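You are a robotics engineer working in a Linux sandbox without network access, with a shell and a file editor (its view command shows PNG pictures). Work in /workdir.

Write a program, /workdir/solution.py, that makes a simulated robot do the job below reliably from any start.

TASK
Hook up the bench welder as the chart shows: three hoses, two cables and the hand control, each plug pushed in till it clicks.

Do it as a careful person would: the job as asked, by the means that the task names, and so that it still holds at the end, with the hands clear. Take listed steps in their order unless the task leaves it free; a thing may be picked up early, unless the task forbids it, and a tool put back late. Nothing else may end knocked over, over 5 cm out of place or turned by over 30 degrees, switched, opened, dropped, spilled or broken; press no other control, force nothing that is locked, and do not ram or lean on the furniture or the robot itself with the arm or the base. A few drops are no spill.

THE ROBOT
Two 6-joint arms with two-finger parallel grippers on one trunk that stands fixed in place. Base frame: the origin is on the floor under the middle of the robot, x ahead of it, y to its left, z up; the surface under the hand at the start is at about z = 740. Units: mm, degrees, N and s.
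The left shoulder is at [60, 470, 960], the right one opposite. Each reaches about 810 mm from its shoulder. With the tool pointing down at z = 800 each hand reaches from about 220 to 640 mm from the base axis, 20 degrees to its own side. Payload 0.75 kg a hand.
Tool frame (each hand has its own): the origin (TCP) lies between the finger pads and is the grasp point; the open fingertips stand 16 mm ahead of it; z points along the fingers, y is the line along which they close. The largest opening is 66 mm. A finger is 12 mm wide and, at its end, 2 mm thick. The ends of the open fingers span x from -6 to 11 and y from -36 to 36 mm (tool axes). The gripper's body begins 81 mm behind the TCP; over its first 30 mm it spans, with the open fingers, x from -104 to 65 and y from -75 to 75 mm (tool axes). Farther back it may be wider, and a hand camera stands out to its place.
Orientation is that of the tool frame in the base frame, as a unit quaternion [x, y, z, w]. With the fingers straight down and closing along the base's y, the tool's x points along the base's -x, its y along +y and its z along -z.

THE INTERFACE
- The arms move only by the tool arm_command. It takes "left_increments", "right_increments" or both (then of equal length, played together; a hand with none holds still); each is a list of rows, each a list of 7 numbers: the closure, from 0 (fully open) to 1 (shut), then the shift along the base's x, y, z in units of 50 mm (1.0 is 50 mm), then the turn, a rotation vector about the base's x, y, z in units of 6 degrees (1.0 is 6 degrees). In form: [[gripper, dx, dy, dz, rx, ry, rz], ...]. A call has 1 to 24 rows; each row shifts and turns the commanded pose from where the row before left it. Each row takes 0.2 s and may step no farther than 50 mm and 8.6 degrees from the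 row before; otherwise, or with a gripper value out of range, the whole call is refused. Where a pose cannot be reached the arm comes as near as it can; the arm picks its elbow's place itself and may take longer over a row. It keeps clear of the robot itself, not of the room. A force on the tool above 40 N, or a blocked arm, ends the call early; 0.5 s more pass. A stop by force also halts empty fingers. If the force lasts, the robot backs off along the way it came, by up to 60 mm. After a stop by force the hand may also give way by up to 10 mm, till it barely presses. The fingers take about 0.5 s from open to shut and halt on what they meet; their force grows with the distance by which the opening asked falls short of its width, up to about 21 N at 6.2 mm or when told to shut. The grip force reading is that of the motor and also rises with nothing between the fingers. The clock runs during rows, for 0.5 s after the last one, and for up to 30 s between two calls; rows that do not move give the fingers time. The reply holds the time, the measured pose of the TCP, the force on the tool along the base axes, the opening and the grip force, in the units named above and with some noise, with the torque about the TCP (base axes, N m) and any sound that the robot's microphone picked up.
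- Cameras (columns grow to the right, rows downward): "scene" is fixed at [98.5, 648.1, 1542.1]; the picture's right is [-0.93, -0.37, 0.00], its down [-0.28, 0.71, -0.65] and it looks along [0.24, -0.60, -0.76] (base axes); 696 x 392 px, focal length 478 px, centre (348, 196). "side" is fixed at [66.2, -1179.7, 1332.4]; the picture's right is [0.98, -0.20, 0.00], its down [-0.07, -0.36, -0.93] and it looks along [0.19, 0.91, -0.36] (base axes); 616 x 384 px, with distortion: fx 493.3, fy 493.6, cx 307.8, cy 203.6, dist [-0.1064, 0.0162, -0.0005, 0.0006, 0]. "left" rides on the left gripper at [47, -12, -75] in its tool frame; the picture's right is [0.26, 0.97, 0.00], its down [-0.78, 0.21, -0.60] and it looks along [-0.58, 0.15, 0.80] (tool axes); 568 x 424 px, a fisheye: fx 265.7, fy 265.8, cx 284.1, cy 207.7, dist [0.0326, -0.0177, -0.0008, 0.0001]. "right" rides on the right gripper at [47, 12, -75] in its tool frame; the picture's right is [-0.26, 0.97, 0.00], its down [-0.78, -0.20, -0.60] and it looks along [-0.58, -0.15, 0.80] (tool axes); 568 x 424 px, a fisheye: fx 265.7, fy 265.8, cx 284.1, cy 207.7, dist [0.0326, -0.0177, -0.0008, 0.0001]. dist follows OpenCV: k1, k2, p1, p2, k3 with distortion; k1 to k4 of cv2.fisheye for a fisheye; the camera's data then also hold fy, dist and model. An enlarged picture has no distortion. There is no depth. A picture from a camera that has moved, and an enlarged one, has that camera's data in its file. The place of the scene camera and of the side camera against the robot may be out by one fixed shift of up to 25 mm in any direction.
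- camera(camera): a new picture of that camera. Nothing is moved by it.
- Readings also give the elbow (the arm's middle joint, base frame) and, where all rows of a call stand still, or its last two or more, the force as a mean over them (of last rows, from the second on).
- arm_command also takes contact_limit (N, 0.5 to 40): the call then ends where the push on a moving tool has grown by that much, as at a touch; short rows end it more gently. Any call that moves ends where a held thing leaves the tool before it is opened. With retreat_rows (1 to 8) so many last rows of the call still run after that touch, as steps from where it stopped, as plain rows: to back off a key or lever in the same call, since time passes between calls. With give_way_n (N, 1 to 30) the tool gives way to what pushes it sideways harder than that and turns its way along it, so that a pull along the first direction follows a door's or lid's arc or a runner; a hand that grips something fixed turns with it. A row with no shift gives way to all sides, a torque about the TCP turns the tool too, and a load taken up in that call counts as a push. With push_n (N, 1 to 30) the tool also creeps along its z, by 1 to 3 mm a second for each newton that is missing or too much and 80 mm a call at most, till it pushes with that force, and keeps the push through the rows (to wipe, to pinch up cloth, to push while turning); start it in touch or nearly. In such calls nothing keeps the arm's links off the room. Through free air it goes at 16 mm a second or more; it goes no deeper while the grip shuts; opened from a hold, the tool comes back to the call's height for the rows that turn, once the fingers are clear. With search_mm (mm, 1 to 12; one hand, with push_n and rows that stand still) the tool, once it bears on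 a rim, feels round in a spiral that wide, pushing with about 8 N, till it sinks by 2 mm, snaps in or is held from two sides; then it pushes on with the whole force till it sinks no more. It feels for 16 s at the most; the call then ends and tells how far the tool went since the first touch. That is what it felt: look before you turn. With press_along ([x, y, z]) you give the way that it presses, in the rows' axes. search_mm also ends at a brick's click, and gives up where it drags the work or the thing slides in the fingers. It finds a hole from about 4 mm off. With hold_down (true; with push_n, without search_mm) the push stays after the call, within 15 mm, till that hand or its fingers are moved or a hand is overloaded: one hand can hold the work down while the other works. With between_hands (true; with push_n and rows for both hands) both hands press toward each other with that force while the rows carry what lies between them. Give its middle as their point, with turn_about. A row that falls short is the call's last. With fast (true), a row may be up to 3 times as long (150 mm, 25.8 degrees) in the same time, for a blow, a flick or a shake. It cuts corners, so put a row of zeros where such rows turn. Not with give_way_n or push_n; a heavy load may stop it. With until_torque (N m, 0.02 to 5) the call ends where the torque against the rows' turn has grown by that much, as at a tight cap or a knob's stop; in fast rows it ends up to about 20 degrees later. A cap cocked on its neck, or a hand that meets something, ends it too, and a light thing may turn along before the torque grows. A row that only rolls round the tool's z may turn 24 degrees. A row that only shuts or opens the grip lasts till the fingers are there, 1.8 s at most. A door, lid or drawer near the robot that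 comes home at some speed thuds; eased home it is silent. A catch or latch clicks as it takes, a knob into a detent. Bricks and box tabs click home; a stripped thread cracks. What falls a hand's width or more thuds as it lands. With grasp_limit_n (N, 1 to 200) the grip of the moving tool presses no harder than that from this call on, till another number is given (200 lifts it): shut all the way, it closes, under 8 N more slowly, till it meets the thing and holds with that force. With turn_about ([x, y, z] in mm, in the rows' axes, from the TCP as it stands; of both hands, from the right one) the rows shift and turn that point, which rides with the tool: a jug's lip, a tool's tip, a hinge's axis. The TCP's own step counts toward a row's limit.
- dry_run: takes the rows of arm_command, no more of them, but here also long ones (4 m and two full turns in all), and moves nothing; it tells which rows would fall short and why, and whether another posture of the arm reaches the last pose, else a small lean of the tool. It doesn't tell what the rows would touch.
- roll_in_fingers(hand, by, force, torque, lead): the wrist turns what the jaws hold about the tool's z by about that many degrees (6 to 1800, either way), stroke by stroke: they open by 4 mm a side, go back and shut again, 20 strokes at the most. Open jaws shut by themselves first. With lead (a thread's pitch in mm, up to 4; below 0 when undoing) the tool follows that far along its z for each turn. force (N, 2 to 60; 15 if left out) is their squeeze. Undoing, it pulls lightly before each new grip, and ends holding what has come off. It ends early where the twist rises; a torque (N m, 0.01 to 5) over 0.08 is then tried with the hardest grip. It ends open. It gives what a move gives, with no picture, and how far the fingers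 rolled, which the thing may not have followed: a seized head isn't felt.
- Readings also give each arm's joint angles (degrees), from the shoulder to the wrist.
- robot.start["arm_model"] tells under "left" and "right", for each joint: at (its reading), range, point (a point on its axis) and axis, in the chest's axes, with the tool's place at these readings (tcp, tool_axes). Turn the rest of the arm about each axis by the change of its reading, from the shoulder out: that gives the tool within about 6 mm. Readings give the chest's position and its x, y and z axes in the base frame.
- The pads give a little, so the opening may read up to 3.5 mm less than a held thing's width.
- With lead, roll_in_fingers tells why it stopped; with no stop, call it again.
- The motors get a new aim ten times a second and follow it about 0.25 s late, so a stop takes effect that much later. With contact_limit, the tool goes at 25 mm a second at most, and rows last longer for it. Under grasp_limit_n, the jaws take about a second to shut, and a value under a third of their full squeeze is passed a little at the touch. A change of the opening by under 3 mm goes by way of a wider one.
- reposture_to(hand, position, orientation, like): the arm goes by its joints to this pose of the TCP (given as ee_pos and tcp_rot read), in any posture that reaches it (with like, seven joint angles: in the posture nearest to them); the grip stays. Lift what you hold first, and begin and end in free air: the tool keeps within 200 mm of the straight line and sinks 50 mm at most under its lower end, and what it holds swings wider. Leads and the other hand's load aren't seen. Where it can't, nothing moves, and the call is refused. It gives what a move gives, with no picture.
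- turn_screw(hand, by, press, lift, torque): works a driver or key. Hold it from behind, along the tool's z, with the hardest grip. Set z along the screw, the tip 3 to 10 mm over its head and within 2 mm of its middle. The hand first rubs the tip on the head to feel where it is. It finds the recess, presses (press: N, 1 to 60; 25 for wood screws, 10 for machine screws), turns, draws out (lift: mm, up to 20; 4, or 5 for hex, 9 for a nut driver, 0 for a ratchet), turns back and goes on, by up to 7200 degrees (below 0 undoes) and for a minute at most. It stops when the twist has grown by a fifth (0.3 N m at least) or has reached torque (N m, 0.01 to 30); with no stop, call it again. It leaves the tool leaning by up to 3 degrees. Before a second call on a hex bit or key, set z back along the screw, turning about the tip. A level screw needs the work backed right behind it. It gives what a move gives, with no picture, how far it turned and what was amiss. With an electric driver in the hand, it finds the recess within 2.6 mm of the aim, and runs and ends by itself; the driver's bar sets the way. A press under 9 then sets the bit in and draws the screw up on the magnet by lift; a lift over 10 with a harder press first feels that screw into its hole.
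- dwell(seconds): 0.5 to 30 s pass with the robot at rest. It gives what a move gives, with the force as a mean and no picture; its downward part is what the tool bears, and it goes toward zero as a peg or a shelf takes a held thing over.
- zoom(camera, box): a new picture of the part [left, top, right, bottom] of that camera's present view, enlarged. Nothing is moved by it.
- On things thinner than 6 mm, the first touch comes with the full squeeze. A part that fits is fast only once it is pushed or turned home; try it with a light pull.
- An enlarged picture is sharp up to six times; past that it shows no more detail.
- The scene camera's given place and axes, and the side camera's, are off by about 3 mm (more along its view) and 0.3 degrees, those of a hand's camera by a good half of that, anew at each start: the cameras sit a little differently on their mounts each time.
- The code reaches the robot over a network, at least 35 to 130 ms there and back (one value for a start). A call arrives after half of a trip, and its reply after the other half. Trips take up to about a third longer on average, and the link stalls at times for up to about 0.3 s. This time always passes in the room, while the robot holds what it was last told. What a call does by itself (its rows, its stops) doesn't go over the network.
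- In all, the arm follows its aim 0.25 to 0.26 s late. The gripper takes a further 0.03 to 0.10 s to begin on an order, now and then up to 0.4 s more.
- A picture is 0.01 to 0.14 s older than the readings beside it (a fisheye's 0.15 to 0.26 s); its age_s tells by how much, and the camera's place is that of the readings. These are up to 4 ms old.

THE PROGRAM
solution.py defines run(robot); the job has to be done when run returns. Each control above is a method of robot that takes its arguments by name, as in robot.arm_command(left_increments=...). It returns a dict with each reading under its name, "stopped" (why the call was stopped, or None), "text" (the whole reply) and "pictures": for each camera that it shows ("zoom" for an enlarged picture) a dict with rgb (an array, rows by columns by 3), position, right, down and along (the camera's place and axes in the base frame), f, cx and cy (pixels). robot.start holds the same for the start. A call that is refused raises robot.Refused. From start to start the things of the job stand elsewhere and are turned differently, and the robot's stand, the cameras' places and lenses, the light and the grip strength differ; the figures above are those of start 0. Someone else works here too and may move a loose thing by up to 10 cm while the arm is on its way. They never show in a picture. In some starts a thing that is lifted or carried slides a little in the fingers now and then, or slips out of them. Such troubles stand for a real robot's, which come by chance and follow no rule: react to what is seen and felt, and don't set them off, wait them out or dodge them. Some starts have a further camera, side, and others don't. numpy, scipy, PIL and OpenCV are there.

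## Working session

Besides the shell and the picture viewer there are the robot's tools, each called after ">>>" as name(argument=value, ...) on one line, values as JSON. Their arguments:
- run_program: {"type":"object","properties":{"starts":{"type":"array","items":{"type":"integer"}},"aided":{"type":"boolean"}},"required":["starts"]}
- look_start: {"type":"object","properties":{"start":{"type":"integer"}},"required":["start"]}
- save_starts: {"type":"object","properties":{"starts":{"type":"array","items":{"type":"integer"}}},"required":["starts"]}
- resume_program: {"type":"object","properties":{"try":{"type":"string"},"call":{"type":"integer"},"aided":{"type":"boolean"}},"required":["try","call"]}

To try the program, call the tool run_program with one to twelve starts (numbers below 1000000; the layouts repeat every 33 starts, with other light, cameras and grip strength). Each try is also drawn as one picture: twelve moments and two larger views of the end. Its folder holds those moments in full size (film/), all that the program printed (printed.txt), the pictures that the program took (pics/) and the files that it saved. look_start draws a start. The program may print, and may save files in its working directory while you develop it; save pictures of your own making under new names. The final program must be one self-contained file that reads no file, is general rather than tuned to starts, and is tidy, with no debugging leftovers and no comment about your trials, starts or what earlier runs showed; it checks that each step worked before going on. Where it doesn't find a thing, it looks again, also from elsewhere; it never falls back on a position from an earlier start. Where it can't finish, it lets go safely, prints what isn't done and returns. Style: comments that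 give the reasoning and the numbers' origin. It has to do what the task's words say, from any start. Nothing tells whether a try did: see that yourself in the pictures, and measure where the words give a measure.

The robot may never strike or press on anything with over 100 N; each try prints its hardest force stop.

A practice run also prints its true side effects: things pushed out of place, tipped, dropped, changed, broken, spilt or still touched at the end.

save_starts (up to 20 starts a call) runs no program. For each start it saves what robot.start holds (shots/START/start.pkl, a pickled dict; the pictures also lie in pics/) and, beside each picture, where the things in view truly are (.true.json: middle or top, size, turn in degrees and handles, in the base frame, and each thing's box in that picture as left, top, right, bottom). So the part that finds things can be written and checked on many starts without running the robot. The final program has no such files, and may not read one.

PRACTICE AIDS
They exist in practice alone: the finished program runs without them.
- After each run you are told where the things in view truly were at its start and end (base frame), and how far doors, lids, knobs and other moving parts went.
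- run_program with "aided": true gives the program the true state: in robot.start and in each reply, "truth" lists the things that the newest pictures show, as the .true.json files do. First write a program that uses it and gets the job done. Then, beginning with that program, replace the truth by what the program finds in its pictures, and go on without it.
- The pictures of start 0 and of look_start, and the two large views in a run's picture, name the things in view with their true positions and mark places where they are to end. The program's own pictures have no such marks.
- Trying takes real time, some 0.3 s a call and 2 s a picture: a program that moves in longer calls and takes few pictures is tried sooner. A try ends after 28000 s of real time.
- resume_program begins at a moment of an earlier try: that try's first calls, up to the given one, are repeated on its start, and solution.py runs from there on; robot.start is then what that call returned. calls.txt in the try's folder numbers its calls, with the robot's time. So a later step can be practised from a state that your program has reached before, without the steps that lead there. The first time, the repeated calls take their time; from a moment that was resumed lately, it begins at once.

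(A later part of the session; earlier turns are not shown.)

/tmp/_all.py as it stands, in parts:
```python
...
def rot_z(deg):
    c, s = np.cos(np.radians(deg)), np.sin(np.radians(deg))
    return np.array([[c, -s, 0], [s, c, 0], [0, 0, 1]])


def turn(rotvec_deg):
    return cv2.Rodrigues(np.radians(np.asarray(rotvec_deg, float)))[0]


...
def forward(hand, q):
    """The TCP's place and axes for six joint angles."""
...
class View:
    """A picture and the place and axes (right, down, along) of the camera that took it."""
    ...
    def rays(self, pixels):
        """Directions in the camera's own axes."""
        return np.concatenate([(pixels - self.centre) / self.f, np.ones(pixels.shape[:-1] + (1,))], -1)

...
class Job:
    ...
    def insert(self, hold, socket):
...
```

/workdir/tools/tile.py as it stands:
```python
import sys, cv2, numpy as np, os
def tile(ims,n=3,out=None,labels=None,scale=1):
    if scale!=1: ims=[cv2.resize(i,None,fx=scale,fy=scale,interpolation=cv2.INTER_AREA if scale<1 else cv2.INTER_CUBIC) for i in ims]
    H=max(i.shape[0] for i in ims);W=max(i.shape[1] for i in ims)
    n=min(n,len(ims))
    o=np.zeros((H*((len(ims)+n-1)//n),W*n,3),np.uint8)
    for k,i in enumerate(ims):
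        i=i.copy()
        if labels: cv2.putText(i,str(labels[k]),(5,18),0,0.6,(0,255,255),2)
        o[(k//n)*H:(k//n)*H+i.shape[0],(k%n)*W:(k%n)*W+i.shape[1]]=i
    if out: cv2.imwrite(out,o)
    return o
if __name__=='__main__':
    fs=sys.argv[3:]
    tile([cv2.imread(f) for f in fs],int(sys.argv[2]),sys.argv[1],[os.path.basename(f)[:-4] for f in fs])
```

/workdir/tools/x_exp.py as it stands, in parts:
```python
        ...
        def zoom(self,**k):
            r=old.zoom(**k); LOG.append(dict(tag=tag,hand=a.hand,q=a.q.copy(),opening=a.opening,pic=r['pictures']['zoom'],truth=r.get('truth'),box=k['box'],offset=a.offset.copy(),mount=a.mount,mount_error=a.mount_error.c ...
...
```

View /workdir/runs/026_start5/film.png

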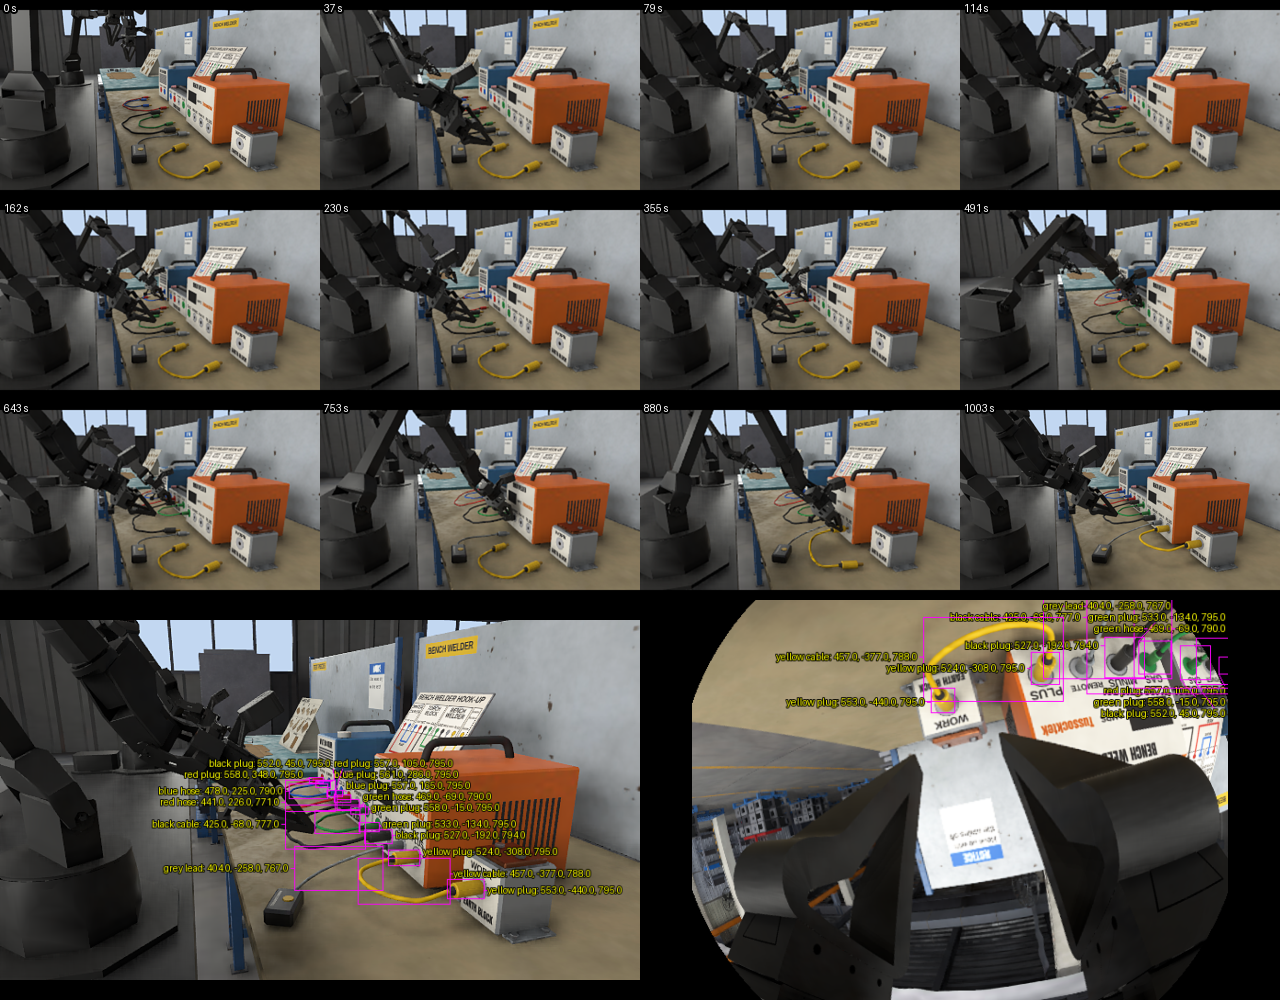

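```bash
cd /workdir && cat tools/lib.py tools/data.py tools/pics.py; python3 tools/pics.py 026_start0 0-11 4; grep bench runs/026_start0/trace.txt; ls runs/00[3-7]_start0/pics | head -40
```

```text
import sys,glob,pickle,re
_src=''.join(open(f).read() for f in sorted(glob.glob('/workdir/src/[a-w]_*.py')))
exec(compile(_src,'/tmp/_all.py','exec')); open('/tmp/_all.py','w').write(_src)
np.set_printoptions(precision=2,suppress=True,linewidth=220)
from tile import tile
def u8(v): return np.ascontiguousarray(v.rgb[...,::-1].clip(0,255).astype(np.uint8))
def dots(im,px,col=(0,255,255),r=1):
    for p in px.reshape(-1,2):
        if np.abs(p).max()<5000: cv2.circle(im,(int(p[0]*8),int(p[1]*8)),int(8*r),col,-1,cv2.LINE_AA,3)
    return im
def scat(x,y,label='',size=300):
    im=np.full((size,size,3),255,np.uint8); lo=np.array([min(x.min(),0),min(y.min(),0)]); hi=np.array([max(x.max(),0),max(y.max(),0)])
    f=lambda a,b:(int(10+(a-lo[0])/(hi[0]-lo[0])*(size-20)),int(size-10-(b-lo[1])/(hi[1]-lo[1])*(size-20)))
    cv2.line(im,f(0,lo[1]),f(0,hi[1]),(200,200,200)); cv2.line(im,f(lo[0],0),f(hi[0],0),(200,200,200))
    for a,b in zip(x,y): cv2.circle(im,f(a,b),1,(200,0,0),-1)
    cv2.putText(im,f'{label} x {lo[0]:.1f}..{hi[0]:.1f} y {lo[1]:.1f}..{hi[1]:.1f}',(3,12),0,.42,(0,0,0)); return im
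from lib import *
SH=SHAPES

def view_of(l):
    p,r=forward(l['hand'],l['q']+l['offset']); m=l['mount']; e=l['mount_error']
    return View(l['pic'],p+r@(m[0]+e[:3]),r@turn(e[3:])@m[1])
def truths(l):
    out=[]
    for t in l['truth'] or []:
        n=t['name'].split()
        if n[1]=='plug':
            sh=SH[n[0]]; ax=heading(t['yaw']+90); out.append((n[0],np.array(t['centre'])+ax*(sh.length/2-sh.pin),ax))
        if t['name']=='grey lead':
            c=np.array(t['corners'][0]); out.append(('grey',c+[40,0,0],heading(0)))
    return out
def draw(im,v,sh,fr,ax,col=(0,255,255),vis=None):
    A=plug_axes(ax); pts=sh.outline((v.place-fr)@A)[0]; W=fr+pts@A.T
    if vis: W=W[vis(W)]
    return dots(im,v.project(W),col,0.8)
def crop(im,c,h):
    return cv2.getRectSubPix(im,(2*h,2*h),(float(c[0]),float(c[1])))
import sys,cv2
sys.path.insert(0,'/workdir/tools')
from tile import tile
import glob
d=glob.glob(f'/workdir/runs/*{sys.argv[1]}')[0]; ids=[]
for a in sys.argv[2].split(','):
    ids+=list(range(int(a.split('-')[0]),int(a.split('-')[-1])+1))
ims=[(i,cv2.imread(f'{d}/d{i:03d}.jpg')) for i in ids]; ims=[x for x in ims if x[1] is not None]
n=int(sys.argv[3]) if len(sys.argv)>3 else 5
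tile([x[1] for x in ims],n,'/workdir/v/a.png',[x[0] for x in ims],min(1,1500/568/min(n,len(ims))))
c29 p11 bench ([466.8  377.19  -2.17] [470.81 122.53  -0.5 ] [ 450.21 -167.21   -7.93] [ 467.13 -392.18   -0.45]) (([ 0.98  0.03 -0.43 -1.3  -0.33  5.13] [ 0.64 -0.67  2.23 -0.04 -0.04 -0.01]) ([-0.83 -0.22 -0.09  1.36  1.4  -5.  ] [ 0.72  0.29 -1.45 -0.03 -0.01 -0.01]))
runs/003_start0/pics:
000_left.json
000_left.png
000_right.json
000_right.png
000_scene.json
000_scene.png
000_side.json
000_side.png
001_zoom.json
001_zoom.png
006_right.json
006_right.png
007_zoom.json
007_zoom.png
009_zoom.json
009_zoom.png
010_zoom.json
010_zoom.png
011_zoom.json
011_zoom.png
012_zoom.json
012_zoom.png
015_zoom.json
015_zoom.png
016_zoom.json
016_zoom.png

runs/004_start0/pics:
000_left.json
000_left.png
000_right.json
000_right.png
000_scene.json
000_scene.png
000_side.json
000_side.png

runs/005_start0/pics:
000_left.json
```

View /workdir/v/a.png

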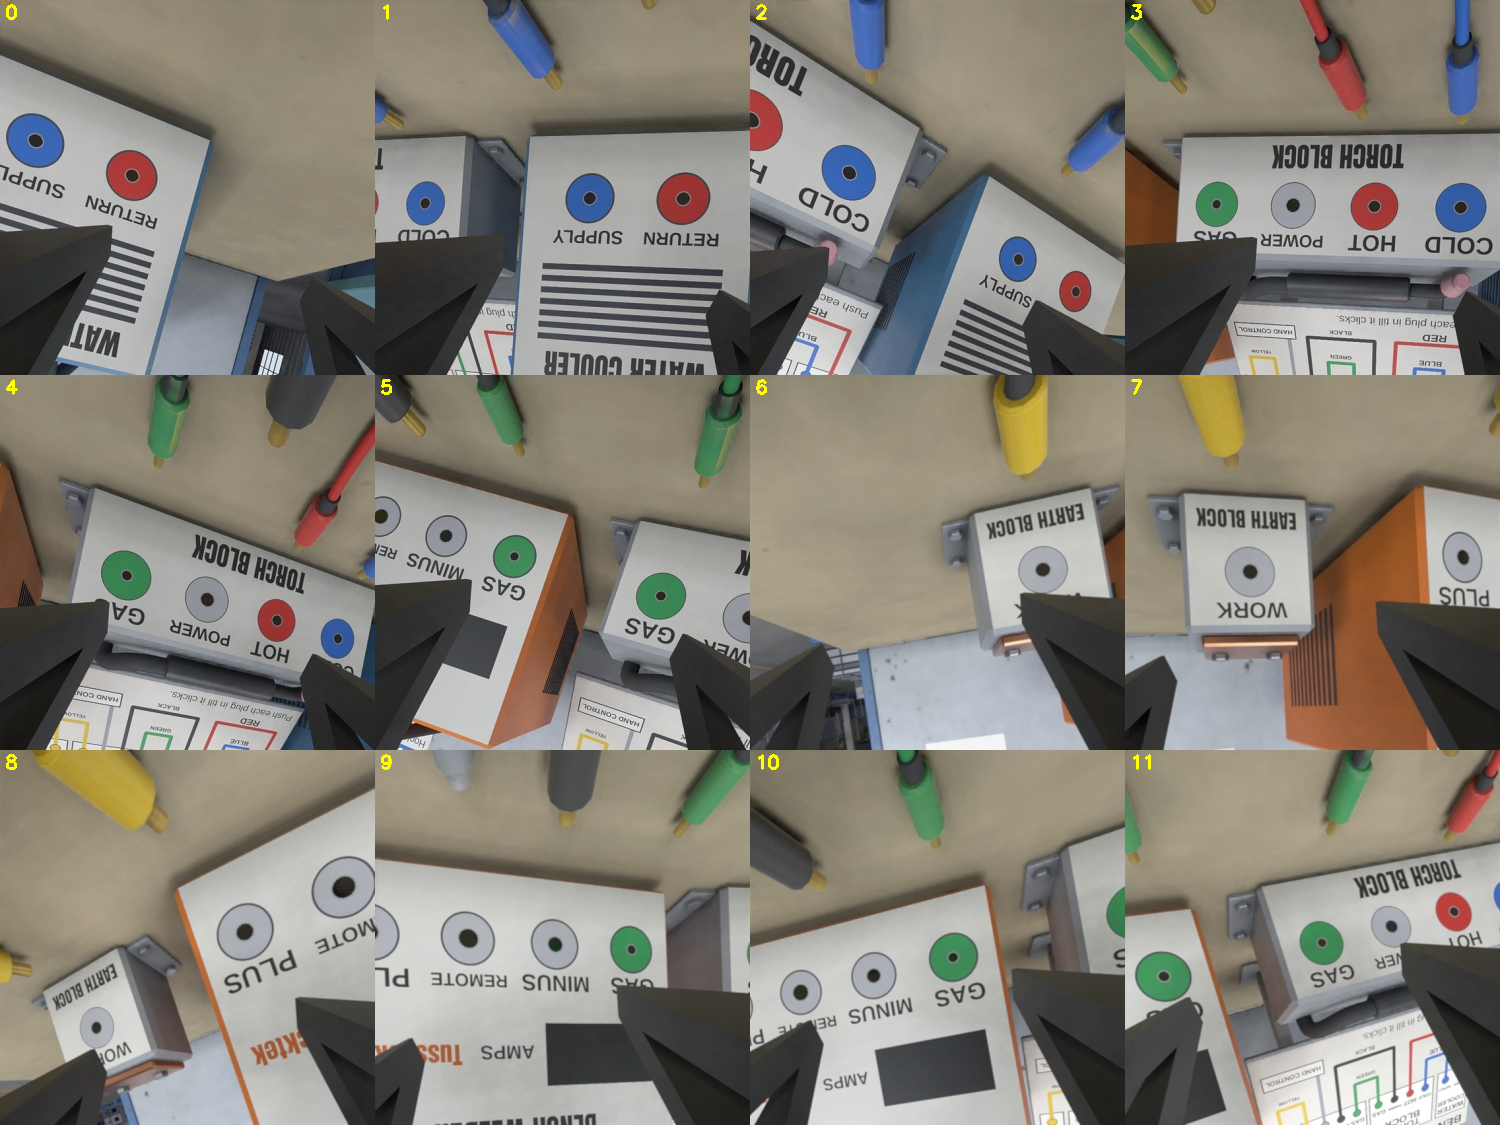

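```bash
cd /workdir/tools && cat > logv.py <<'EOF'
from lib import *
def load(t): return pickle.load(open('/workdir/runs/%s/log.pkl'%t,'rb'))
def vw(P,i,final=True):
    l=P[i]; f=[p for p in P if p['hand']==l['hand']][-1] if final else l
    p,r=forward(l['hand'],l['q']+f['offset']); m=l['mount']; e=f['mount_error']
    pic=dict(l['pic'],rgb=cv2.imdecode(l['pic']['png'],1))
    v=View(pic,p+r@(m[0]+e[:3]),r@turn(e[3:])@m[1]); v.covered=cv2.imdecode(l['covered'],0); return v
EOF
cat > t5.py <<'EOF'
from logv import *
P,C=load('026_start0')
U=dict(c=[466.8,377.19,-2.17],t=[470.81,122.53,-0.5],w=[450.21,-167.21,-7.93],e=[467.13,-392.18,-0.45])
for i,u,x,y in [(0,'c',213,140),(0,'c',170,372),(1,'c',528,135),(2,'c',987,176),(3,'t',1180,137),(3,'t',1177,250),(2,'t',922,128),(2,'t',870,262),(5,'w',573,515),(5,'w',487,745),(8,'w',177,889),(7,'e',1180,493),(7,'e',1308,499),(7,'e',1186,626),(7,'e',1147,494),(4,'t',58,478)]:
    v=vw(P,i); px=np.array([x%375,y%375])*v.rgb.shape[1]/375; d=v.axes@v.rays(px); o=np.array([*U[u][:2],0]); A=rot_z(U[u][2])
    X=v.place+d*((o-v.place)@A[:,0])/(d@A[:,0]); print(i,u,(X-o)@A)
EOF
python3 t5.py; python3 - <<'EOF'
import sys; sys.path.insert(0,'/workdir/tools')
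import cv2,glob
from tile import tile
fs=sorted(glob.glob('/workdir/runs/003_start0/pics/*zoom.png'))[:2]
tile([cv2.imread(f) for f in fs],2,'/workdir/v/a.png')
EOF
```

```text
0 c [  0.    77.63 750.5 ]
0 c [  0.    92.49 918.6 ]
1 c [  0.   -77.71 751.1 ]
2 c [ -0.   -78.6  753.31]
3 t [   0.   -122.7   744.11]
3 t [  -0.   -119.84  831.03]
2 t [  0.   122.57 743.58]
2 t [ -0.   122.45 842.91]
5 w [  0.   119.19 750.96]
5 w [  0.   114.63 936.11]
8 w [  -0.   -116.69  752.74]
7 e [  0.   -43.73 744.38]
7 e [ -0.    43.54 743.37]
7 e [ -0.   -44.22 832.02]
7 e [ -0.   -64.51 746.27]
4 t [  -0.   -144.27  746.92]
```

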